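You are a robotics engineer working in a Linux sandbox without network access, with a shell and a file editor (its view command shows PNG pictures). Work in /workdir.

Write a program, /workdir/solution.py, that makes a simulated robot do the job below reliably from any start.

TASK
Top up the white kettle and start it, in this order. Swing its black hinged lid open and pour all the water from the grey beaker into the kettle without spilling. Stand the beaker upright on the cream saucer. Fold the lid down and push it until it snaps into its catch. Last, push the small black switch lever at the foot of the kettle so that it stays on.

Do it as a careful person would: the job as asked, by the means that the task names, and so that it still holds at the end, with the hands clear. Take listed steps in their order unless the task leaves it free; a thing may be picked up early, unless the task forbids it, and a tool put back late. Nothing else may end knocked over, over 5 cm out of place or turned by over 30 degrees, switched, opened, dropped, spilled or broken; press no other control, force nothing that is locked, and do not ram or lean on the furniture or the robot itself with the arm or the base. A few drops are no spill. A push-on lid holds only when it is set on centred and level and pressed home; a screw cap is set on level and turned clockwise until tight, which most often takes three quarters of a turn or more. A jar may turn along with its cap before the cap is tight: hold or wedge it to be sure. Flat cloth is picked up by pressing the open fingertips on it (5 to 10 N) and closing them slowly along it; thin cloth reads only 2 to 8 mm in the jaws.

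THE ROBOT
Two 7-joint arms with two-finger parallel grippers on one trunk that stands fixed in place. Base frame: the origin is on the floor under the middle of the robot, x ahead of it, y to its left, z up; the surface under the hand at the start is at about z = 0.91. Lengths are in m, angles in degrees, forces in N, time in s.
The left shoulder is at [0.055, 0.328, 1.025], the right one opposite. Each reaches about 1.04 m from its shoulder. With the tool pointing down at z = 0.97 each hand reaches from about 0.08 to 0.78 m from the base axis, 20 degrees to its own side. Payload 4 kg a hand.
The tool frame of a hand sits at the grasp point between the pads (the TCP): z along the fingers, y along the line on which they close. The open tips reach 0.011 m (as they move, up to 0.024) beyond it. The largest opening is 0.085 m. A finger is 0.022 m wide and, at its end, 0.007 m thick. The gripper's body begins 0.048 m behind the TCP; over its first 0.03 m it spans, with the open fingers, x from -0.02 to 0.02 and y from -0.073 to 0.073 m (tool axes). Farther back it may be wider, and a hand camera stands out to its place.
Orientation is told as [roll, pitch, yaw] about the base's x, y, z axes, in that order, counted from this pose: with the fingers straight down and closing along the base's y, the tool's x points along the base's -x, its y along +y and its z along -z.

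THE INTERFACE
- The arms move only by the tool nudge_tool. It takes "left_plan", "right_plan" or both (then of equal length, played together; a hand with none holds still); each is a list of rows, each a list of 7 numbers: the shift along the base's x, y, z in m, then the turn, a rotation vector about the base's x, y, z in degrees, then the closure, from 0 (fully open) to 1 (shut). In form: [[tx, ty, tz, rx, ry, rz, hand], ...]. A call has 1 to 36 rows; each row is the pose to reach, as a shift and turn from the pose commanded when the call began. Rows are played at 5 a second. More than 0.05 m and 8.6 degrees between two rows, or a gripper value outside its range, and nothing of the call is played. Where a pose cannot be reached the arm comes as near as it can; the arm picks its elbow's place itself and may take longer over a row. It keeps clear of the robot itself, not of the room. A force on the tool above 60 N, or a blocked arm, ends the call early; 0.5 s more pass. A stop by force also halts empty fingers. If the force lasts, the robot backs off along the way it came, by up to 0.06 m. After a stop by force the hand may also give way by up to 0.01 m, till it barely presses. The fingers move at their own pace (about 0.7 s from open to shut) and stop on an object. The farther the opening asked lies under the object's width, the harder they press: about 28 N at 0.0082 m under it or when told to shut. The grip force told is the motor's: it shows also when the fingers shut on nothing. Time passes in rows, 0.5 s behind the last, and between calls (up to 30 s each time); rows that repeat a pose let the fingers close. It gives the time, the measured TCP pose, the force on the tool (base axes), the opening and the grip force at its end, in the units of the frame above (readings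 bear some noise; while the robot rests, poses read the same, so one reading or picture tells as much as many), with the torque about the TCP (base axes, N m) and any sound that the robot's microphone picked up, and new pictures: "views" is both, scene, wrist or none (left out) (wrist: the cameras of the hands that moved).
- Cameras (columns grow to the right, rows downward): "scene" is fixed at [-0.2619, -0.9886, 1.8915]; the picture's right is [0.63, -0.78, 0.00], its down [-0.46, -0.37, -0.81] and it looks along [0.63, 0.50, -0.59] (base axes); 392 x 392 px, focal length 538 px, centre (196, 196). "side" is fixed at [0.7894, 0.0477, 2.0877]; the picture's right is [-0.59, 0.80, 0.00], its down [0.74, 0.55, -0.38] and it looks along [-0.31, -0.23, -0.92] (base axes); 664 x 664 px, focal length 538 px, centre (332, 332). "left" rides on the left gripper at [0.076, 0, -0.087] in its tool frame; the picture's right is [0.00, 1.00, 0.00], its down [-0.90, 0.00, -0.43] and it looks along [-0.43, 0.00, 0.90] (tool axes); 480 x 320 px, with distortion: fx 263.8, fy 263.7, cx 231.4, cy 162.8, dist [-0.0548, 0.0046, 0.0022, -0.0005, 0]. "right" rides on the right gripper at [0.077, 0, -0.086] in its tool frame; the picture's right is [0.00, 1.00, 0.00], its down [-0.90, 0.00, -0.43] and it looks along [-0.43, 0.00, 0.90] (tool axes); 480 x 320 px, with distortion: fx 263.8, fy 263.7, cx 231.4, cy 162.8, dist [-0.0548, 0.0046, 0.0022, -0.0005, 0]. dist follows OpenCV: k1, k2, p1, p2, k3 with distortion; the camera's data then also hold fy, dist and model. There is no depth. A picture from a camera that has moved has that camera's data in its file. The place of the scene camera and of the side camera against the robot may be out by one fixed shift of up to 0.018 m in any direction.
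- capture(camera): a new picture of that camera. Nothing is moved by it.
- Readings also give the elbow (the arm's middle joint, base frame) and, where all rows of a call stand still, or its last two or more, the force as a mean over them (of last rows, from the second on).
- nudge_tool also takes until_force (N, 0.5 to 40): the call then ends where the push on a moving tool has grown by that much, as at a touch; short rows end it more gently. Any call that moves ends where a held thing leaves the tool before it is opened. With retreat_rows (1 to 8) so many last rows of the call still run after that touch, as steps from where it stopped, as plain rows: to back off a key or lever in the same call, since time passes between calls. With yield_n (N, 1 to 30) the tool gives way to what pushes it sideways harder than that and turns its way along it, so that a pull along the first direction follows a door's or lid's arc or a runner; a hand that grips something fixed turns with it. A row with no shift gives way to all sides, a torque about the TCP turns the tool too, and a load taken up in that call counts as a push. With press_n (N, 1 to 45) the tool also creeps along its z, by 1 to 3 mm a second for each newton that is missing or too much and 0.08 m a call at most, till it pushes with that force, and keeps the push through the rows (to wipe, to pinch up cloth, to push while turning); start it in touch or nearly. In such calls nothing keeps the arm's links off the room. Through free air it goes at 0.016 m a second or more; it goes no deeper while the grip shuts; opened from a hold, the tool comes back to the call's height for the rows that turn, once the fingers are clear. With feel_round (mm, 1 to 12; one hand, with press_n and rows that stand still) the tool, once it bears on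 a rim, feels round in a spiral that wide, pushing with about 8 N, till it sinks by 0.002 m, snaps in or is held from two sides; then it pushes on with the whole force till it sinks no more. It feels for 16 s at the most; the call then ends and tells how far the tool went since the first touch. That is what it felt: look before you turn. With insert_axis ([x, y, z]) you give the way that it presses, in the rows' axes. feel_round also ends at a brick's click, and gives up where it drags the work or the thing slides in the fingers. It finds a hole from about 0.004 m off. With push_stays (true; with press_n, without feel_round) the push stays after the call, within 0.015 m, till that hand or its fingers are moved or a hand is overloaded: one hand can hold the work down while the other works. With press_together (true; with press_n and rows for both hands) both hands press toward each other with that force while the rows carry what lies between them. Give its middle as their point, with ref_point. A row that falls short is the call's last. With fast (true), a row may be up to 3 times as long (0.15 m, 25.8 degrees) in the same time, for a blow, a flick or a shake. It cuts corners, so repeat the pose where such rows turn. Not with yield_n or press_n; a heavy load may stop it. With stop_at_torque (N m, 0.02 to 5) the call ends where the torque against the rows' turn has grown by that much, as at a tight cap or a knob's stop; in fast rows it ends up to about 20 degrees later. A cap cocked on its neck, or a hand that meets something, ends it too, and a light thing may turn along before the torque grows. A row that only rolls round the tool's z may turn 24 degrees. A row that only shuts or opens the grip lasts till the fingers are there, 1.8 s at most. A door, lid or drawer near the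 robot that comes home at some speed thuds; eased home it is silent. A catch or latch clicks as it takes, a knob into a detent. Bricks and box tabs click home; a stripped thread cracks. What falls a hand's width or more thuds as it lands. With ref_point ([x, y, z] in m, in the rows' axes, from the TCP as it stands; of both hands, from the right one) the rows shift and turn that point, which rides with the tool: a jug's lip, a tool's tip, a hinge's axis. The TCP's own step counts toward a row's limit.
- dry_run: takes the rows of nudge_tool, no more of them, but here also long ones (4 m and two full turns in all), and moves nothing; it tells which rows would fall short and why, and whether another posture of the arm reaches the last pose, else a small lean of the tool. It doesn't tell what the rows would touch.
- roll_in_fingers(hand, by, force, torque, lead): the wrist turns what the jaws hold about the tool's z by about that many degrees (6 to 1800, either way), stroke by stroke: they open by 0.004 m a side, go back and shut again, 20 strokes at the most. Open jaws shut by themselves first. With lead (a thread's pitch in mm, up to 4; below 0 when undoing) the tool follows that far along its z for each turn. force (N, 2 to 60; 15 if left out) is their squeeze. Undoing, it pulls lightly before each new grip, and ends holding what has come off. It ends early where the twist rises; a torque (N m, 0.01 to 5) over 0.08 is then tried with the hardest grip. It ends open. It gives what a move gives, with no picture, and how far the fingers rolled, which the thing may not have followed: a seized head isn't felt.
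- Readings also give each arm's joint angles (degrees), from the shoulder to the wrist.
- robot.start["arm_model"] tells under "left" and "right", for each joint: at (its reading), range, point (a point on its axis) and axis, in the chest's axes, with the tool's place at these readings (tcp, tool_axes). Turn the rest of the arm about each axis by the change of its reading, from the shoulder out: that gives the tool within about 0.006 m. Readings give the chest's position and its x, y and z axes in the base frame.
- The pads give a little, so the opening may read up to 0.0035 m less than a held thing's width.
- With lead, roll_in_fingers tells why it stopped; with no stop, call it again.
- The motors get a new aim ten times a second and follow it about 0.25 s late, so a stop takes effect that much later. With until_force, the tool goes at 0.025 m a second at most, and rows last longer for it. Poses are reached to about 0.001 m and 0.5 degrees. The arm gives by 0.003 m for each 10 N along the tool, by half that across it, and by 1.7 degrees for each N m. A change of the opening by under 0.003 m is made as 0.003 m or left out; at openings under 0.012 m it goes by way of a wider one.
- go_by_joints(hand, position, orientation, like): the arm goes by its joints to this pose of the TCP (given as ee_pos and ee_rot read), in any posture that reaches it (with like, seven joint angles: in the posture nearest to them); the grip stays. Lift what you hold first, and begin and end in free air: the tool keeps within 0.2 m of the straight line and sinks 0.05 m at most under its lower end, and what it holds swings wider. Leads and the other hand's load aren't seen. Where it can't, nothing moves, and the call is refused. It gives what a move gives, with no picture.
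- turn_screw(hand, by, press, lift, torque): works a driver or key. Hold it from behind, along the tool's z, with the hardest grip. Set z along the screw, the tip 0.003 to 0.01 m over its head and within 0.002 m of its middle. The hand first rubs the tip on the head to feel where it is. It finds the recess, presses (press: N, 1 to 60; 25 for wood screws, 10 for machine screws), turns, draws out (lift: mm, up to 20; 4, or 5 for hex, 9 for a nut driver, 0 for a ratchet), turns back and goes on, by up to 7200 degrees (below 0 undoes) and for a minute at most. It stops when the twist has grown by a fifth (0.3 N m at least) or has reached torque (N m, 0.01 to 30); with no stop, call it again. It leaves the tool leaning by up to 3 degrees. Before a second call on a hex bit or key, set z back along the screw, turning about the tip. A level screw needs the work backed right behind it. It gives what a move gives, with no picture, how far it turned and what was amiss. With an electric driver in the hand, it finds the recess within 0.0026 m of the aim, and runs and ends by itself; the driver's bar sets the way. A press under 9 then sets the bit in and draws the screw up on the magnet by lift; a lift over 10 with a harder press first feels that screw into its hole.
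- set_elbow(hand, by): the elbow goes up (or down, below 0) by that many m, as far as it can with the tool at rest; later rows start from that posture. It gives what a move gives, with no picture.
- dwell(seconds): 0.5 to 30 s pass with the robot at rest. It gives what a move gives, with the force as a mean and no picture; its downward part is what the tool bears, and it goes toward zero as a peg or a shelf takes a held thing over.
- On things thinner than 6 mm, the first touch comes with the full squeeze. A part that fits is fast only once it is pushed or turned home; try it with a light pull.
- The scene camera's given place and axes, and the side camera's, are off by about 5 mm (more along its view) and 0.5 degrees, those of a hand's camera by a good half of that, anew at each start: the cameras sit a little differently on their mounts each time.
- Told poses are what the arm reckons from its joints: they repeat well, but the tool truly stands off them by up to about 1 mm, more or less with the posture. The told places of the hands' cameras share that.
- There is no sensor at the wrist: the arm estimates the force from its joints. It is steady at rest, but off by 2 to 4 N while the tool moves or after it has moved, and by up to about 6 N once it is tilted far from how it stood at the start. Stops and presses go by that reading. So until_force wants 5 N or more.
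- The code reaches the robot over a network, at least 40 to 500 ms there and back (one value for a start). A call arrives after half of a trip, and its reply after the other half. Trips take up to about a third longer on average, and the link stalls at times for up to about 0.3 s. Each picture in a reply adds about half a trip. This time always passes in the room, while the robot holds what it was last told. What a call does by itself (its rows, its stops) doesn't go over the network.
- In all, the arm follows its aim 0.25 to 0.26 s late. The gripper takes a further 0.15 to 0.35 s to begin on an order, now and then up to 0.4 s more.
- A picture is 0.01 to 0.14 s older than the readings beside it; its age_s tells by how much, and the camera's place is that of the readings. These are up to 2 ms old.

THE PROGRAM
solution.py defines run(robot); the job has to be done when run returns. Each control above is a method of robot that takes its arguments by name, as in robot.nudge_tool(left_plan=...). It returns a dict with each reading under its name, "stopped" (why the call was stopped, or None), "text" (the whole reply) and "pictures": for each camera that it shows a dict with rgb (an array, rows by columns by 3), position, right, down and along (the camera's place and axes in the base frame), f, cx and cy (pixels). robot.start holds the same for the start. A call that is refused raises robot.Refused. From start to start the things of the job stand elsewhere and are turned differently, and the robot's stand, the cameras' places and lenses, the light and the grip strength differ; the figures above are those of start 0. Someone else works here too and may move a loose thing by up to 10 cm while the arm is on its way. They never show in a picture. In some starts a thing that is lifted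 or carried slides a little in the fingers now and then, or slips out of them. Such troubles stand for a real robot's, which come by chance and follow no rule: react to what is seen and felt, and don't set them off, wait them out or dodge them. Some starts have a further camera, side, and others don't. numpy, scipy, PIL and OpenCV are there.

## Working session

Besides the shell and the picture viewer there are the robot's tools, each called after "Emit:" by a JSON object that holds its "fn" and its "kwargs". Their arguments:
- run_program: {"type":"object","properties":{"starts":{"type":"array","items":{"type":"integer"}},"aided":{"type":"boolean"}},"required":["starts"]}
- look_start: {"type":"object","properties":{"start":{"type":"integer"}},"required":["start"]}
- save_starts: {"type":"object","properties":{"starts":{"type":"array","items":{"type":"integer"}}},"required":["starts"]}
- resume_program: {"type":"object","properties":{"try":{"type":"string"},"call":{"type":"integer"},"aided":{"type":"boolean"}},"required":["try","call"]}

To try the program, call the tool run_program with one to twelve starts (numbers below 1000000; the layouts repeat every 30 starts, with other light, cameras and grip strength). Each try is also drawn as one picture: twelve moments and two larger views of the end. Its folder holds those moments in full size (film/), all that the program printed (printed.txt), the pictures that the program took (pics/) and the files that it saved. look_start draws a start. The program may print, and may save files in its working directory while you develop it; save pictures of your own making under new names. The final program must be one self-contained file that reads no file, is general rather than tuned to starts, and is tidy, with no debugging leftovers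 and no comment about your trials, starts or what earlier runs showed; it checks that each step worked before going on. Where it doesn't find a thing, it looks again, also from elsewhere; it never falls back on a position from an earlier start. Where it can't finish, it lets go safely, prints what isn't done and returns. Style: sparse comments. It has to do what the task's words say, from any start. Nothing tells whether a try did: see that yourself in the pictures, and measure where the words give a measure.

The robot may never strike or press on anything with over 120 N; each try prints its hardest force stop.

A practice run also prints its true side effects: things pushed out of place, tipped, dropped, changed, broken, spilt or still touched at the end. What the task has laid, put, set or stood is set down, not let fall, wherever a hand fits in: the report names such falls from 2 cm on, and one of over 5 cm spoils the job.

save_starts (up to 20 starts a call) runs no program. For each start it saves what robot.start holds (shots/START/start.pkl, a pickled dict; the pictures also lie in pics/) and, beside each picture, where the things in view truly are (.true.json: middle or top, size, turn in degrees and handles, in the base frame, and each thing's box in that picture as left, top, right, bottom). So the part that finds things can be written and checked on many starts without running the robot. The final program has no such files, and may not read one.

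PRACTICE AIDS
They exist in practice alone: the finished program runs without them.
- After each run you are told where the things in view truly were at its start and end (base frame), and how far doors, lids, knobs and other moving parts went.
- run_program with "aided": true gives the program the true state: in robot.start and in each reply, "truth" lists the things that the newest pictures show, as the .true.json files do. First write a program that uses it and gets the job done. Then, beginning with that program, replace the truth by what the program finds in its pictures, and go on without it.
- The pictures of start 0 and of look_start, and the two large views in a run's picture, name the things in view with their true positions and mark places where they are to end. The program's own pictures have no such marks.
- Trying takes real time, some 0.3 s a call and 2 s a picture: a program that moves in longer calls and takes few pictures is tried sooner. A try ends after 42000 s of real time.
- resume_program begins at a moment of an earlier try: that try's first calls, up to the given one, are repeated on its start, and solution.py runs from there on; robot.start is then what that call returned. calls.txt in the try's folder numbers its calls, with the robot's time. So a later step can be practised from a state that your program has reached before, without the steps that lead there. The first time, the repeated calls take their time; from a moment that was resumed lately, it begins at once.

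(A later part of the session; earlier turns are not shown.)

Emit:
{"fn": "run_program", "kwargs": {"starts": [44,45,46,48,49,51,52,53,54,55], "aided": true}}

```text
start 44: the program ran to its end; ended at 256 s after 101 calls; force stops 0; side effects: none; picture: runs/026_start44/film.png
truly, at the start (base frame, m): kettle lid middle [0.76, -0.527, 1.125], turned to -0.0 degrees (shut 0.0, open 82.0); ceramic beaker middle [0.377, -0.336, 0.958], turned 16.0 degrees; kettle middle [0.74, -0.547, 1.024], turned -135.0 degrees; saucer middle [0.51, -0.457, 0.92], turned -25.0 degrees; kettle switch middle [0.655, -0.496, 0.948], turned to 0.0 degrees (shut 0.0, open 14.0); handkerchief middle [0.314, 0.431, 0.88], its own corners [[0.32, 0.295, 0.88], [0.447, 0.433, 0.88], [0.31, 0.561, 0.881], [0.183, 0.424, 0.881]], 100% lying open; linen napkin middle [0.513, 0.23, 0.88], its own corners [[0.513, 0.032, 0.88], [0.711, 0.23, 0.88], [0.513, 0.428, 0.88], [0.315, 0.23, 0.88]], 100% lying open; ironing board middle [0.527, 0.216, 0.439], turned 135.0 degrees; top drawer middle [0.554, -0.459, 0.78], slid to 0.0 (shut 0.0, open 0.475); iron plug middle [0.805, 0.239, 1.08], turned -45.0 degrees
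truly, at the end (base frame, m): kettle lid middle [0.76, -0.527, 1.125], turned to -0.0 degrees (shut 0.0, open 82.0); ceramic beaker middle [0.511, -0.458, 0.964], turned 31.0 degrees; kettle middle [0.74, -0.546, 1.024], turned -134.0 degrees; saucer middle [0.51, -0.457, 0.92], turned -25.0 degrees; kettle switch middle [0.655, -0.497, 0.939], turned to 14.0 degrees (shut 0.0, open 14.0); handkerchief middle [0.314, 0.431, 0.88], its own corners [[0.32, 0.295, 0.88], [0.447, 0.433, 0.88], [0.31, 0.561, 0.881], [0.183, 0.424, 0.881]], 100% lying open; linen napkin middle [0.513, 0.23, 0.88], its own corners [[0.513, 0.032, 0.88], [0.711, 0.23, 0.88], [0.513, 0.428, 0.88], [0.315, 0.23, 0.88]], 100% lying open; lid middle [0.651, -0.721, 1.12], turned -135.0 degrees; tea box middle [0.756, -0.552, 1.473], turned -135.0 degrees; tea box middle [0.655, -0.652, 1.473], turned -138.0 degrees; kettle base middle [0.762, -0.525, 0.921], turned -135.0 degrees; tea box middle [0.855, -0.452, 1.473], turned -134.0 degrees; water bottle middle [0.651, -0.721, 1.016], turned -135.0 degrees; ironing board middle [0.527, 0.216, 0.439], turned 135.0 degrees; kettle plug middle [0.932, -0.607, 1.1], turned -135.0 degrees; tea box middle [0.555, -0.752, 1.473], turned -136.0 degrees
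truly, parts that move: kettle lid turns from 0 (shut) to 82 (open) degrees: -0 at the start, -0 to 81.9 on the way, -0 at the end; kettle switch turns from 0 (shut) to 14 (open) degrees: 0 at the start, 0 to 14 on the way, 14 at the end; top drawer slides from 0 (shut) to 475 (open) mm: 0 at the start, 0 to 0 on the way, 0 at the end; second drawer slides from 0 (shut) to 475 (open) mm: 0 at the start, 0 to 0 on the way, 0 at the end
Done: the kettle is topped up, shut and on, and the beaker stands on the saucer.
clock | 255.7 | real 667 |     repost off by 104 miss 0.000

start 45: the program ran to its end; ended at 228 s after 103 calls; force stops 0; side effects: none; picture: runs/026_start45/film.png
truly, at the start (base frame, m): kettle lid middle [0.866, -0.492, 1.125], turned to -0.0 degrees (shut 0.0, open 82.0); ceramic beaker middle [0.67, -0.636, 0.958], turned -130.0 degrees; kettle middle [0.846, -0.512, 1.024], turned -135.0 degrees; saucer middle [0.581, -0.278, 0.92], turned -180.0 degrees; kettle switch middle [0.761, -0.46, 0.948], turned to 0.0 degrees (shut 0.0, open 14.0); handkerchief middle [0.42, 0.467, 0.88], its own corners [[0.426, 0.331, 0.88], [0.553, 0.468, 0.88], [0.416, 0.596, 0.881], [0.289, 0.459, 0.881]], 100% lying open; linen napkin middle [0.619, 0.265, 0.88], its own corners [[0.619, 0.067, 0.88], [0.817, 0.265, 0.88], [0.619, 0.463, 0.88], [0.421, 0.265, 0.88]], 100% lying open; ironing board middle [0.633, 0.251, 0.439], turned 135.0 degrees
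truly, at the end (base frame, m): kettle lid middle [0.867, -0.492, 1.125], turned to -0.0 degrees (shut 0.0, open 82.0); ceramic beaker middle [0.581, -0.278, 0.964], turned -142.0 degrees; kettle middle [0.847, -0.511, 1.024], turned -135.0 degrees; saucer middle [0.581, -0.278, 0.92], turned 180.0 degrees; kettle switch middle [0.762, -0.461, 0.939], turned to 14.0 degrees (shut 0.0, open 14.0); handkerchief middle [0.42, 0.467, 0.88], its own corners [[0.426, 0.331, 0.88], [0.553, 0.468, 0.88], [0.416, 0.596, 0.881], [0.289, 0.459, 0.881]], 100% lying open; lid middle [0.757, -0.686, 1.12], turned -135.0 degrees; water bottle middle [0.757, -0.686, 1.016], turned -135.0 degrees; tea box middle [0.761, -0.617, 1.473], turned -138.0 degrees; linen napkin middle [0.619, 0.265, 0.88], its own corners [[0.619, 0.067, 0.88], [0.817, 0.265, 0.88], [0.619, 0.463, 0.88], [0.421, 0.265, 0.88]], 100% lying open; tea box middle [0.862, -0.516, 1.473], turned -135.0 degrees; kettle base middle [0.868, -0.489, 0.921], turned -135.0 degrees; tea box middle [0.661, -0.717, 1.473], turned -136.0 degrees; top drawer middle [0.66, -0.423, 0.78], slid to 0.0 (shut 0.0, open 0.475); tea box middle [0.961, -0.417, 1.473], turned -134.0 degrees; ironing board middle [0.633, 0.251, 0.439], turned 135.0 degrees
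truly, parts that move: kettle lid turns from 0 (shut) to 82 (open) degrees: -0 at the start, -0 to 82 on the way, -0 at the end; kettle switch turns from 0 (shut) to 14 (open) degrees: 0 at the start, 0 to 14 on the way, 14 at the end; top drawer slides from 0 (shut) to 475 (open) mm: 0 at the start, 0 to 0 on the way, 0 at the end; tap spout turns from 0 (shut) to 60 (open) degrees: 0 at the start, 0 to 0 on the way, 0 at the end; tap lever turns from 0 (shut) to 40 (open) degrees: 0 at the start, 0 to 0 on the way, 0 at the end; second drawer slides from 0 (shut) to 475 (open) mm: 0 at the start, 0 to 0 on the way, 0 at the end; iron heat dial turns from 0 (shut) to 270 (open) degrees: 0 at the start, 0 to 0 on the way, 0 at the end
Done: the kettle is topped up, shut and on, and the beaker stands on the saucer.
clock | 228.3 | real 624

start 46: the program ran to its end; ended at 251 s after 102 calls; force stops 0; side effects: none; picture: runs/026_start46/film.png
truly, at the start (base frame, m): kettle lid middle [0.796, -0.492, 1.125], turned to -0.0 degrees (shut 0.0, open 82.0); ceramic beaker middle [0.466, -0.333, 0.958], turned 41.0 degrees; kettle middle [0.775, -0.512, 1.024], turned -135.0 degrees; saucer middle [0.629, -0.26, 0.92], turned 114.0 degrees; kettle switch middle [0.69, -0.46, 0.948], turned to 0.0 degrees (shut 0.0, open 14.0); handkerchief middle [0.349, 0.467, 0.88], its own corners [[0.355, 0.331, 0.88], [0.483, 0.468, 0.88], [0.345, 0.596, 0.881], [0.218, 0.459, 0.881]], 100% lying open; linen napkin middle [0.548, 0.265, 0.88], its own corners [[0.548, 0.067, 0.88], [0.746, 0.265, 0.88], [0.548, 0.463, 0.88], [0.35, 0.265, 0.88]], 100% lying open; ironing board middle [0.562, 0.251, 0.439], turned 135.0 degrees; top drawer middle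 [0.589, -0.423, 0.78], slid to 0.0 (shut 0.0, open 0.475)
truly, at the end (base frame, m): kettle lid middle [0.796, -0.491, 1.125], turned to -0.0 degrees (shut 0.0, open 82.0); ceramic beaker middle [0.629, -0.261, 0.964], turned -152.0 degrees; kettle middle [0.777, -0.51, 1.024], turned -133.0 degrees; saucer middle [0.629, -0.26, 0.92], turned 114.0 degrees; kettle switch middle [0.691, -0.462, 0.939], turned to 14.0 degrees (shut 0.0, open 14.0); handkerchief middle [0.349, 0.467, 0.88], its own corners [[0.355, 0.331, 0.88], [0.483, 0.468, 0.88], [0.345, 0.596, 0.881], [0.218, 0.459, 0.881]], 100% lying open; lid middle [0.686, -0.686, 1.12], turned -135.0 degrees; linen napkin middle [0.548, 0.265, 0.88], its own corners [[0.548, 0.067, 0.88], [0.746, 0.265, 0.88], [0.548, 0.463, 0.88], [0.35, 0.265, 0.88]], 100% lying open; tea box middle [0.691, -0.617, 1.473], turned -138.0 degrees; water bottle middle [0.686, -0.686, 1.016], turned -135.0 degrees; tea box middle [0.791, -0.516, 1.473], turned -135.0 degrees; kettle base middle [0.798, -0.489, 0.921], turned -135.0 degrees; ironing board middle [0.562, 0.251, 0.439], turned 135.0 degrees; tea box middle [0.59, -0.717, 1.473], turned -136.0 degrees; tea box middle [0.89, -0.417, 1.473], turned -134.0 degrees; kettle plug middle [0.967, -0.571, 1.1], turned -135.0 degrees
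truly, parts that move: kettle lid turns from 0 (shut) to 82 (open) degrees: -0 at the start, -0 to 81.9 on the way, -0 at the end; kettle switch turns from 0 (shut) to 14 (open) degrees: 0 at the start, 0 to 14 on the way, 14 at the end; top drawer slides from 0 (shut) to 475 (open) mm: 0 at the start, 0 to 0 on the way, 0 at the end; second drawer slides from 0 (shut) to 475 (open) mm: 0 at the start, 0 to 0 on the way, 0 at the end; iron heat dial turns from 0 (shut) to 270 (open) degrees: 0 at the start, 0 to 0 on the way, 0 at the end; tap spout turns from 0 (shut) to 60 (open) degrees: 0 at the start, 0 to 0 on the way, 0 at the end
Done: the kettle is topped up, shut and on, and the beaker stands on the saucer.
clock | 250.7 | real 663 |     repost off by 105 miss 0.000

start 48: the program ran to its end; ended at 265 s after 101 calls; force stops 0; side effects: none; picture: runs/026_start48/film.png
truly, at the start (base frame, m): kettle lid middle [0.796, -0.492, 1.125], turned to -0.0 degrees (shut 0.0, open 82.0); ceramic beaker middle [0.456, -0.408, 0.958], turned 20.0 degrees; kettle middle [0.775, -0.512, 1.024], turned -135.0 degrees; saucer middle [0.608, -0.247, 0.92], turned -25.0 degrees; kettle switch middle [0.69, -0.46, 0.948], turned to 0.0 degrees (shut 0.0, open 14.0); handkerchief middle [0.349, 0.467, 0.88], its own corners [[0.355, 0.331, 0.88], [0.483, 0.468, 0.88], [0.345, 0.596, 0.881], [0.218, 0.459, 0.881]], 100% lying open; linen napkin middle [0.548, 0.265, 0.88], its own corners [[0.548, 0.067, 0.88], [0.746, 0.265, 0.88], [0.548, 0.463, 0.88], [0.35, 0.265, 0.88]], 100% lying open; ironing board middle [0.562, 0.251, 0.439], turned 135.0 degrees; top drawer middle [0.589, -0.423, 0.78], slid to 0.0 (shut 0.0, open 0.475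)
truly, at the end (base frame, m): kettle lid middle [0.794, -0.492, 1.125], turned to -0.0 degrees (shut 0.0, open 82.0); ceramic beaker middle [0.608, -0.247, 0.964], turned -170.0 degrees; kettle middle [0.774, -0.511, 1.024], turned -135.0 degrees; saucer middle [0.608, -0.247, 0.92], turned -25.0 degrees; kettle switch middle [0.69, -0.461, 0.939], turned to 14.0 degrees (shut 0.0, open 14.0); handkerchief middle [0.349, 0.467, 0.88], its own corners [[0.355, 0.331, 0.88], [0.483, 0.468, 0.88], [0.345, 0.596, 0.881], [0.218, 0.459, 0.881]], 100% lying open; lid middle [0.686, -0.686, 1.12], turned -135.0 degrees; linen napkin middle [0.548, 0.265, 0.88], its own corners [[0.548, 0.067, 0.88], [0.746, 0.265, 0.88], [0.548, 0.463, 0.88], [0.35, 0.265, 0.88]], 100% lying open; water bottle middle [0.686, -0.686, 1.016], turned -135.0 degrees; tea box middle [0.691, -0.617, 1.473], turned -138.0 degrees; tea box middle [0.791, -0.516, 1.473], turned -135.0 degrees; kettle base middle [0.798, -0.489, 0.921], turned -135.0 degrees; ironing board middle [0.562, 0.251, 0.439], turned 135.0 degrees; tea box middle [0.59, -0.717, 1.473], turned -136.0 degrees; tea box middle [0.89, -0.417, 1.473], turned -134.0 degrees; kettle plug middle [0.967, -0.571, 1.1], turned -135.0 degrees
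truly, parts that move: kettle lid turns from 0 (shut) to 82 (open) degrees: -0 at the start, -0 to 82 on the way, -0 at the end; kettle switch turns from 0 (shut) to 14 (open) degrees: 0 at the start, 0 to 14 on the way, 14 at the end; top drawer slides from 0 (shut) to 475 (open) mm: 0 at the start, 0 to 0 on the way, 0 at the end; second drawer slides from 0 (shut) to 475 (open) mm: 0 at the start, 0 to 0 on the way, 0 at the end; iron heat dial turns from 0 (shut) to 270 (open) degrees: 0 at the start, 0 to 0 on the way, 0 at the end; tap spout turns from 0 (shut) to 60 (open) degrees: 0 at the start, 0 to 0 on the way, 0 at the end
Done: the kettle is topped up, shut and on, and the beaker stands on the saucer.
clock | 264.2 | real 700 |     repost off by 107 miss 0.000

start 49: the program ran to its end; ended at 277 s after 100 calls; force stops 0; side effects: none; picture: runs/026_start49/film.png
truly, at the start (base frame, m): kettle lid middle [0.796, -0.563, 1.125], turned to -0.0 degrees (shut 0.0, open 82.0); ceramic beaker middle [0.452, -0.38, 0.958], turned -136.0 degrees; kettle middle [0.775, -0.582, 1.024], turned -135.0 degrees; saucer middle [0.576, -0.288, 0.92], turned -33.0 degrees; kettle switch middle [0.69, -0.531, 0.948], turned to 0.0 degrees (shut 0.0, open 14.0); handkerchief middle [0.349, 0.396, 0.88], its own corners [[0.355, 0.26, 0.88], [0.483, 0.398, 0.88], [0.345, 0.526, 0.881], [0.218, 0.389, 0.881]], 100% lying open; linen napkin middle [0.548, 0.194, 0.88], its own corners [[0.548, -0.004, 0.88], [0.746, 0.194, 0.88], [0.548, 0.392, 0.88], [0.35, 0.194, 0.88]], 100% lying open; ironing board middle [0.562, 0.18, 0.439], turned 135.0 degrees; top drawer middle [0.589, -0.494, 0.78], slid to 0.0 (shut 0.0, open 0.475)
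truly, at the end (base frame, m): kettle lid middle [0.796, -0.562, 1.125], turned to -0.0 degrees (shut 0.0, open 82.0); ceramic beaker middle [0.577, -0.289, 0.964], turned -110.0 degrees; kettle middle [0.777, -0.583, 1.024], turned -132.0 degrees; saucer middle [0.576, -0.288, 0.92], turned -33.0 degrees; kettle switch middle [0.69, -0.537, 0.939], turned to 14.0 degrees (shut 0.0, open 14.0); handkerchief middle [0.349, 0.396, 0.88], its own corners [[0.355, 0.26, 0.88], [0.483, 0.398, 0.88], [0.345, 0.526, 0.881], [0.218, 0.389, 0.881]], 100% lying open; lid middle [0.686, -0.757, 1.12], turned -135.0 degrees; linen napkin middle [0.548, 0.194, 0.88], its own corners [[0.548, -0.004, 0.88], [0.746, 0.194, 0.88], [0.548, 0.392, 0.88], [0.35, 0.194, 0.88]], 100% lying open; water bottle middle [0.686, -0.757, 1.016], turned -135.0 degrees; tea box middle [0.691, -0.687, 1.473], turned -138.0 degrees; tea box middle [0.791, -0.587, 1.473], turned -135.0 degrees; kettle base middle [0.798, -0.56, 0.921], turned -135.0 degrees; tea box middle [0.59, -0.788, 1.473], turned -136.0 degrees; ironing board middle [0.562, 0.18, 0.439], turned 135.0 degrees; tea box middle [0.89, -0.488, 1.473], turned -134.0 degrees; top drawer middle [0.589, -0.494, 0.78], slid to 0.0 (shut 0.0, open 0.475)
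truly, parts that move: kettle lid turns from 0 (shut) to 82 (open) degrees: -0 at the start, -0 to 82 on the way, -0 at the end; kettle switch turns from 0 (shut) to 14 (open) degrees: 0 at the start, 0 to 14 on the way, 14 at the end; top drawer slides from 0 (shut) to 475 (open) mm: 0 at the start, 0 to 0 on the way, 0 at the end; iron heat dial turns from 0 (shut) to 270 (open) degrees: 0 at the start, 0 to 0 on the way, 0 at the end; second drawer slides from 0 (shut) to 475 (open) mm: 0 at the start, 0 to 0 on the way, 0 at the end
Done: the kettle is topped up, shut and on, and the beaker stands on the saucer.
clock | 275.9 | real 692

start 51: the program ran to its end; ended at 293 s after 112 calls; force stops 0; side effects: none; picture: runs/026_start51/film.png
truly, at the start (base frame, m): kettle lid middle [0.796, -0.492, 1.125], turned to -0.0 degrees (shut 0.0, open 82.0); ceramic beaker middle [0.342, -0.402, 0.958], turned -172.0 degrees; kettle middle [0.775, -0.512, 1.024], turned -135.0 degrees; saucer middle [0.607, -0.396, 0.92], turned 156.0 degrees; kettle switch middle [0.69, -0.46, 0.948], turned to 0.0 degrees (shut 0.0, open 14.0); handkerchief middle [0.349, 0.467, 0.88], its own corners [[0.355, 0.331, 0.88], [0.483, 0.468, 0.88], [0.345, 0.596, 0.881], [0.218, 0.459, 0.881]], 100% lying open; linen napkin middle [0.548, 0.265, 0.88], its own corners [[0.548, 0.067, 0.88], [0.746, 0.265, 0.88], [0.548, 0.463, 0.88], [0.35, 0.265, 0.88]], 100% lying open; ironing board middle [0.562, 0.251, 0.439], turned 135.0 degrees; top drawer middle [0.589, -0.423, 0.78], slid to 0.0 (shut 0.0, open 0.475)
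truly, at the end (base frame, m): kettle lid middle [0.797, -0.49, 1.125], turned to -0.0 degrees (shut 0.0, open 82.0); ceramic beaker middle [0.608, -0.396, 0.964], turned -147.0 degrees; kettle middle [0.777, -0.511, 1.024], turned -133.0 degrees; saucer middle [0.607, -0.396, 0.92], turned 156.0 degrees; kettle switch middle [0.691, -0.462, 0.939], turned to 14.0 degrees (shut 0.0, open 14.0); lid middle [0.686, -0.686, 1.12], turned -135.0 degrees; water bottle middle [0.686, -0.686, 1.016], turned -135.0 degrees; handkerchief middle [0.349, 0.467, 0.88], its own corners [[0.355, 0.331, 0.88], [0.483, 0.468, 0.88], [0.345, 0.596, 0.881], [0.218, 0.459, 0.881]], 100% lying open; linen napkin middle [0.548, 0.265, 0.88], its own corners [[0.548, 0.067, 0.88], [0.746, 0.265, 0.88], [0.548, 0.463, 0.88], [0.35, 0.265, 0.88]], 100% lying open; tea box middle [0.691, -0.617, 1.473], turned -138.0 degrees; kettle base middle [0.798, -0.489, 0.921], turned -135.0 degrees; tea box middle [0.59, -0.717, 1.473], turned -136.0 degrees; tea box middle [0.791, -0.516, 1.473], turned -135.0 degrees; ironing board middle [0.562, 0.251, 0.439], turned 135.0 degrees; tap spout middle [0.418, -0.911, 1.182], turned to 0.0 degrees (shut 0.0, open 60.0); plug middle [0.577, -0.853, 0.926], turned -135.0 degrees
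truly, parts that move: kettle lid turns from 0 (shut) to 82 (open) degrees: -0 at the start, -0 to 82 on the way, -0 at the end; kettle switch turns from 0 (shut) to 14 (open) degrees: 0 at the start, 0 to 14 on the way, 14 at the end; top drawer slides from 0 (shut) to 475 (open) mm: 0 at the start, 0 to 0 on the way, 0 at the end; second drawer slides from 0 (shut) to 475 (open) mm: 0 at the start, 0 to 0 on the way, 0 at the end; iron heat dial turns from 0 (shut) to 270 (open) degrees: 0 at the start, 0 to 0 on the way, 0 at the end; tap spout turns from 0 (shut) to 60 (open) degrees: 0 at the start, 0 to 0 on the way, 0 at the end
Done: the kettle is topped up, shut and on, and the beaker stands on the saucer.
clock | 292.1 | real 709 | saucer under False | TROUBLE no clear path (beaker) @ switch_on/approach/prepare | reach far as the arm can: row 8 (row 8: joint 4 at its end (1 is at the shoulder); short by 0.016 m and 0.0 de | TROUBLE the arm fell short @ back_off

start 52: the program ran to its end; ended at 230 s after 101 calls; force stops 0; side effects: none; picture: runs/026_start52/film.png
truly, at the start (base frame, m): kettle lid middle [0.76, -0.527, 1.125], turned to -0.0 degrees (shut 0.0, open 82.0); ceramic beaker middle [0.567, -0.499, 0.958], turned 175.0 degrees; kettle middle [0.74, -0.547, 1.024], turned -135.0 degrees; saucer middle [0.532, -0.254, 0.92], turned 69.0 degrees; kettle switch middle [0.655, -0.496, 0.948], turned to 0.0 degrees (shut 0.0, open 14.0); handkerchief middle [0.314, 0.431, 0.88], its own corners [[0.32, 0.295, 0.88], [0.447, 0.433, 0.88], [0.31, 0.561, 0.881], [0.183, 0.424, 0.881]], 100% lying open; linen napkin middle [0.513, 0.23, 0.88], its own corners [[0.513, 0.032, 0.88], [0.711, 0.23, 0.88], [0.513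, 0.428, 0.88], [0.315, 0.23, 0.88]], 100% lying open; ironing board middle [0.527, 0.216, 0.439], turned 135.0 degrees; top drawer middle [0.554, -0.459, 0.78], slid to 0.0 (shut 0.0, open 0.475); iron plug middle [0.805, 0.239, 1.08], turned -45.0 degrees
truly, at the end (base frame, m): kettle lid middle [0.758, -0.527, 1.125], turned to -0.0 degrees (shut 0.0, open 82.0); ceramic beaker middle [0.532, -0.254, 0.964], turned -33.0 degrees; kettle middle [0.739, -0.547, 1.024], turned -133.0 degrees; saucer middle [0.532, -0.254, 0.92], turned 69.0 degrees; kettle switch middle [0.653, -0.498, 0.939], turned to 14.0 degrees (shut 0.0, open 14.0); handkerchief middle [0.314, 0.431, 0.88], its own corners [[0.32, 0.295, 0.88], [0.447, 0.433, 0.88], [0.31, 0.561, 0.881], [0.183, 0.424, 0.881]], 100% lying open; linen napkin middle [0.513, 0.23, 0.88], its own corners [[0.513, 0.032, 0.88], [0.711, 0.23, 0.88], [0.513, 0.428, 0.88], [0.315, 0.23, 0.88]], 100% lying open; lid middle [0.651, -0.721, 1.12], turned -135.0 degrees; water bottle middle [0.651, -0.721, 1.016], turned -135.0 degrees; tea box middle [0.655, -0.652, 1.473], turned -138.0 degrees; tea box middle [0.756, -0.552, 1.473], turned -135.0 degrees; kettle base middle [0.762, -0.525, 0.921], turned -135.0 degrees; ironing board middle [0.527, 0.216, 0.439], turned 135.0 degrees; tea box middle [0.855, -0.452, 1.473], turned -134.0 degrees; tea box middle [0.555, -0.752, 1.473], turned -136.0 degrees; top drawer middle [0.554, -0.459, 0.78], slid to 0.0 (shut 0.0, open 0.475)
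truly, parts that move: kettle lid turns from 0 (shut) to 82 (open) degrees: -0 at the start, -0 to 82 on the way, -0 at the end; kettle switch turns from 0 (shut) to 14 (open) degrees: 0 at the start, 0 to 14 on the way, 14 at the end; top drawer slides from 0 (shut) to 475 (open) mm: 0 at the start, 0 to 0 on the way, 0 at the end; second drawer slides from 0 (shut) to 475 (open) mm: 0 at the start, 0 to 0 on the way, 0 at the end; iron heat dial turns from 0 (shut) to 270 (open) degrees: 0 at the start, 0 to 0 on the way, 0 at the end
Done: the kettle is topped up, shut and on, and the beaker stands on the saucer.
clock | 230.1 | real 633 |     repost off by 103 miss 0.000

start 53: the program ran to its end; ended at 223 s after 99 calls; force stops 0; side effects: none; picture: runs/026_start53/film.png
truly, at the start (base frame, m): kettle lid middle [0.831, -0.527, 1.125], turned to -0.0 degrees (shut 0.0, open 82.0); ceramic beaker middle [0.457, -0.436, 0.958], turned 13.0 degrees; kettle middle [0.811, -0.547, 1.024], turned -135.0 degrees; saucer middle [0.611, -0.348, 0.92], turned -92.0 degrees; kettle switch middle [0.725, -0.496, 0.948], turned to 0.0 degrees (shut 0.0, open 14.0); handkerchief middle [0.385, 0.431, 0.88], its own corners [[0.391, 0.295, 0.88], [0.518, 0.433, 0.88], [0.38, 0.561, 0.881], [0.254, 0.424, 0.881]], 100% lying open; linen napkin middle [0.583, 0.23, 0.88], its own corners [[0.583, 0.032, 0.88], [0.781, 0.23, 0.88], [0.583, 0.428, 0.88], [0.385, 0.23, 0.88]], 100% lying open; ironing board middle [0.598, 0.216, 0.439], turned 135.0 degrees; top drawer middle [0.624, -0.459, 0.78], slid to 0.0 (shut 0.0, open 0.475)
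truly, at the end (base frame, m): kettle lid middle [0.831, -0.526, 1.125], turned to -0.0 degrees (shut 0.0, open 82.0); ceramic beaker middle [0.612, -0.348, 0.964], turned 34.0 degrees; kettle middle [0.811, -0.546, 1.024], turned -133.0 degrees; saucer middle [0.611, -0.348, 0.92], turned -92.0 degrees; kettle switch middle [0.726, -0.498, 0.939], turned to 14.0 degrees (shut 0.0, open 14.0); handkerchief middle [0.385, 0.431, 0.88], its own corners [[0.391, 0.295, 0.88], [0.518, 0.433, 0.88], [0.38, 0.561, 0.881], [0.254, 0.424, 0.881]], 100% lying open; lid middle [0.721, -0.721, 1.12], turned -135.0 degrees; tea box middle [0.827, -0.552, 1.473], turned -135.0 degrees; linen napkin middle [0.583, 0.23, 0.88], its own corners [[0.583, 0.032, 0.88], [0.781, 0.23, 0.88], [0.583, 0.428, 0.88], [0.385, 0.23, 0.88]], 100% lying open; tea box middle [0.726, -0.652, 1.473], turned -138.0 degrees; kettle base middle [0.833, -0.525, 0.921], turned -135.0 degrees; water bottle middle [0.721, -0.721, 1.016], turned -135.0 degrees; tea box middle [0.926, -0.452, 1.473], turned -134.0 degrees; kettle plug middle [1.003, -0.607, 1.1], turned -135.0 degrees; ironing board middle [0.598, 0.216, 0.439], turned 135.0 degrees; top drawer middle [0.624, -0.459, 0.78], slid to 0.0 (shut 0.0, open 0.475)
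truly, parts that move: kettle lid turns from 0 (shut) to 82 (open) degrees: -0 at the start, -0 to 82 on the way, -0 at the end; kettle switch turns from 0 (shut) to 14 (open) degrees: 0 at the start, 0 to 14 on the way, 14 at the end; top drawer slides from 0 (shut) to 475 (open) mm: 0 at the start, 0 to 0 on the way, 0 at the end; second drawer slides from 0 (shut) to 475 (open) mm: 0 at the start, 0 to 0 on the way, 0 at the end; iron heat dial turns from 0 (shut) to 270 (open) degrees: 0 at the start, 0 to 0 on the way, 0 at the end
Done: the kettle is topped up, shut and on, and the beaker stands on the saucer.
clock | 222.7 | real 609

start 54: the program ran to its end; ended at 368 s after 171 calls; force stops 0; side effects: pot is still touched; picture: runs/026_start54/film.png
truly, at the start (base frame, m): kettle lid middle [0.796, -0.492, 1.125], turned to -0.0 degrees (shut 0.0, open 82.0); ceramic beaker middle [0.536, -0.3, 0.958], turned 136.0 degrees; kettle middle [0.775, -0.512, 1.024], turned -135.0 degrees; saucer middle [0.679, -0.352, 0.92], turned 44.0 degrees; kettle switch middle [0.69, -0.46, 0.948], turned to 0.0 degrees (shut 0.0, open 14.0); handkerchief middle [0.349, 0.467, 0.88], its own corners [[0.355, 0.331, 0.88], [0.483, 0.468, 0.88], [0.345, 0.596, 0.881], [0.218, 0.459, 0.881]], 100% lying open; linen napkin middle [0.548, 0.265, 0.88], its own corners [[0.548, 0.067, 0.88], [0.746, 0.265, 0.88], [0.548, 0.463, 0.88], [0.35, 0.265, 0.88]], 100% lying open; ironing board middle [0.562, 0.251, 0.439], turned 135.0 degrees; top drawer middle [0.589, -0.423, 0.78], slid to 0.0 (shut 0.0, open 0.475)
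truly, at the end (base frame, m): kettle lid middle [0.762, -0.527, 1.182], turned to 82.0 degrees (shut 0.0, open 82.0); ceramic beaker middle [0.537, -0.286, 1.009], turned 156.0 degrees; kettle middle [0.777, -0.511, 1.024], turned -134.0 degrees; saucer middle [0.679, -0.352, 0.92], turned 44.0 degrees; kettle switch middle [0.69, -0.461, 0.948], turned to 0.0 degrees (shut 0.0, open 14.0); handkerchief middle [0.349, 0.467, 0.88], its own corners [[0.355, 0.331, 0.88], [0.483, 0.468, 0.88], [0.345, 0.596, 0.881], [0.218, 0.459, 0.881]], 100% lying open; top drawer middle [0.589, -0.423, 0.78], slid to 0.0 (shut 0.0, open 0.475); linen napkin middle [0.548, 0.265, 0.88], its own corners [[0.548, 0.067, 0.88], [0.746, 0.265, 0.88], [0.548, 0.463, 0.88], [0.35, 0.265, 0.88]], 100% lying open; kettle base middle [0.798, -0.489, 0.921], turned -135.0 degrees; ironing board middle [0.562, 0.251, 0.439], turned 135.0 degrees; iron heat dial middle [0.82, -0.007, 0.958], turned to 0.0 degrees (shut 0.0, open 270.0); water bottle middle [0.686, -0.686, 1.016], turned -135.0 degrees; lid middle [0.686, -0.686, 1.12], turned -135.0 degrees; iron middle [0.831, -0.017, 0.955], turned 135.0 degrees; second drawer middle [0.589, -0.423, 0.637], slid to 0.0 (shut 0.0, open 0.475)
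truly, parts that move: kettle lid turns from 0 (shut) to 82 (open) degrees: -0 at the start, -0 to 82 on the way, 82 at the end; kettle switch turns from 0 (shut) to 14 (open) degrees: 0 at the start, 0 to 0 on the way, 0 at the end; top drawer slides from 0 (shut) to 475 (open) mm: 0 at the start, 0 to 0 on the way, 0 at the end; second drawer slides from 0 (shut) to 475 (open) mm: 0 at the start, 0 to 0 on the way, 0 at the end; iron heat dial turns from 0 (shut) to 270 (open) degrees: 0 at the start, 0 to 0 on the way, 0 at the end
Stopped: the beaker did not touch down where it should. Not done: stand the beaker on the saucer, shut the lid, switch the kettle on.
clock | 368.1 | real 1006 | TROUBLE stopped in row 9 (right hand): the held thing left the tool; the commanded pose is now the measured on | TROUBLE the beaker did not touch down where it should @ stand_beaker/set_down | TROUBLE the beaker did not touch down where it should @ stand_beaker/set_down | TROUBLE the beaker did not touch down where it should @ back_off/set_down | TROUBLE the beaker did not touch down where it should @ stand_beaker/set_down | TROUBLE the beaker did not touch down where it should @ stand_beaker/set_down | TROUBLE the beaker did not touch down where it should @ back_off/set_down | TROUBLE the beaker did not touch down where it should @ stand_beaker/set_down | TROUBLE the beaker did not touch down where it should @ stand_beaker/set_down | TROUBLE the beaker did not touch down where it should @ back_off/set_down

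start 55: the program ran to its end; ended at 255 s after 99 calls; force stops 0; side effects: none; picture: runs/026_start55/film.png
truly, at the start (base frame, m): kettle lid middle [0.796, -0.492, 1.125], turned to -0.0 degrees (shut 0.0, open 82.0); ceramic beaker middle [0.577, -0.409, 0.958], turned -65.0 degrees; kettle middle [0.775, -0.512, 1.024], turned -135.0 degrees; saucer middle [0.545, -0.213, 0.92], turned 153.0 degrees; kettle switch middle [0.69, -0.46, 0.948], turned to 0.0 degrees (shut 0.0, open 14.0); handkerchief middle [0.349, 0.467, 0.88], its own corners [[0.355, 0.331, 0.88], [0.483, 0.468, 0.88], [0.345, 0.596, 0.881], [0.218, 0.459, 0.881]], 100% lying open; linen napkin middle [0.548, 0.265, 0.88], its own corners [[0.548, 0.067, 0.88], [0.746, 0.265, 0.88], [0.548, 0.463, 0.88], [0.35, 0.265, 0.88]], 100% lying open; ironing board middle [0.562, 0.251, 0.439], turned 135.0 degrees; top drawer middle [0.589, -0.423, 0.78], slid to 0.0 (shut 0.0, open 0.475)
truly, at the end (base frame, m): kettle lid middle [0.796, -0.491, 1.125], turned to -0.0 degrees (shut 0.0, open 82.0); ceramic beaker middle [0.546, -0.213, 0.964], turned -34.0 degrees; kettle middle [0.776, -0.511, 1.024], turned -133.0 degrees; saucer middle [0.545, -0.213, 0.92], turned 153.0 degrees; kettle switch middle [0.69, -0.463, 0.939], turned to 14.0 degrees (shut 0.0, open 14.0); handkerchief middle [0.349, 0.467, 0.88], its own corners [[0.355, 0.331, 0.88], [0.483, 0.468, 0.88], [0.345, 0.596, 0.881], [0.218, 0.459, 0.881]], 100% lying open; lid middle [0.686, -0.686, 1.12], turned -135.0 degrees; linen napkin middle [0.548, 0.265, 0.88], its own corners [[0.548, 0.067, 0.88], [0.746, 0.265, 0.88], [0.548, 0.463, 0.88], [0.35, 0.265, 0.88]], 100% lying open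; tea box middle [0.691, -0.617, 1.473], turned -138.0 degrees; tea box middle [0.791, -0.516, 1.473], turned -135.0 degrees; water bottle middle [0.686, -0.686, 1.016], turned -135.0 degrees; kettle base middle [0.798, -0.489, 0.921], turned -135.0 degrees; ironing board middle [0.562, 0.251, 0.439], turned 135.0 degrees; tea box middle [0.59, -0.717, 1.473], turned -136.0 degrees; tea box middle [0.89, -0.417, 1.473], turned -134.0 degrees; kettle plug middle [0.967, -0.571, 1.1], turned -135.0 degrees
truly, parts that move: kettle lid turns from 0 (shut) to 82 (open) degrees: -0 at the start, -0 to 81.9 on the way, -0 at the end; kettle switch turns from 0 (shut) to 14 (open) degrees: 0 at the start, 0 to 14 on the way, 14 at the end; top drawer slides from 0 (shut) to 475 (open) mm: 0 at the start, 0 to 0 on the way, 0 at the end; second drawer slides from 0 (shut) to 475 (open) mm: 0 at the start, 0 to 0 on the way, 0 at the end; iron heat dial turns from 0 (shut) to 270 (open) degrees: 0 at the start, 0 to 0 on the way, 0 at the end
Done: the kettle is topped up, shut and on, and the beaker stands on the saucer.
clock | 254.3 | real 650
```

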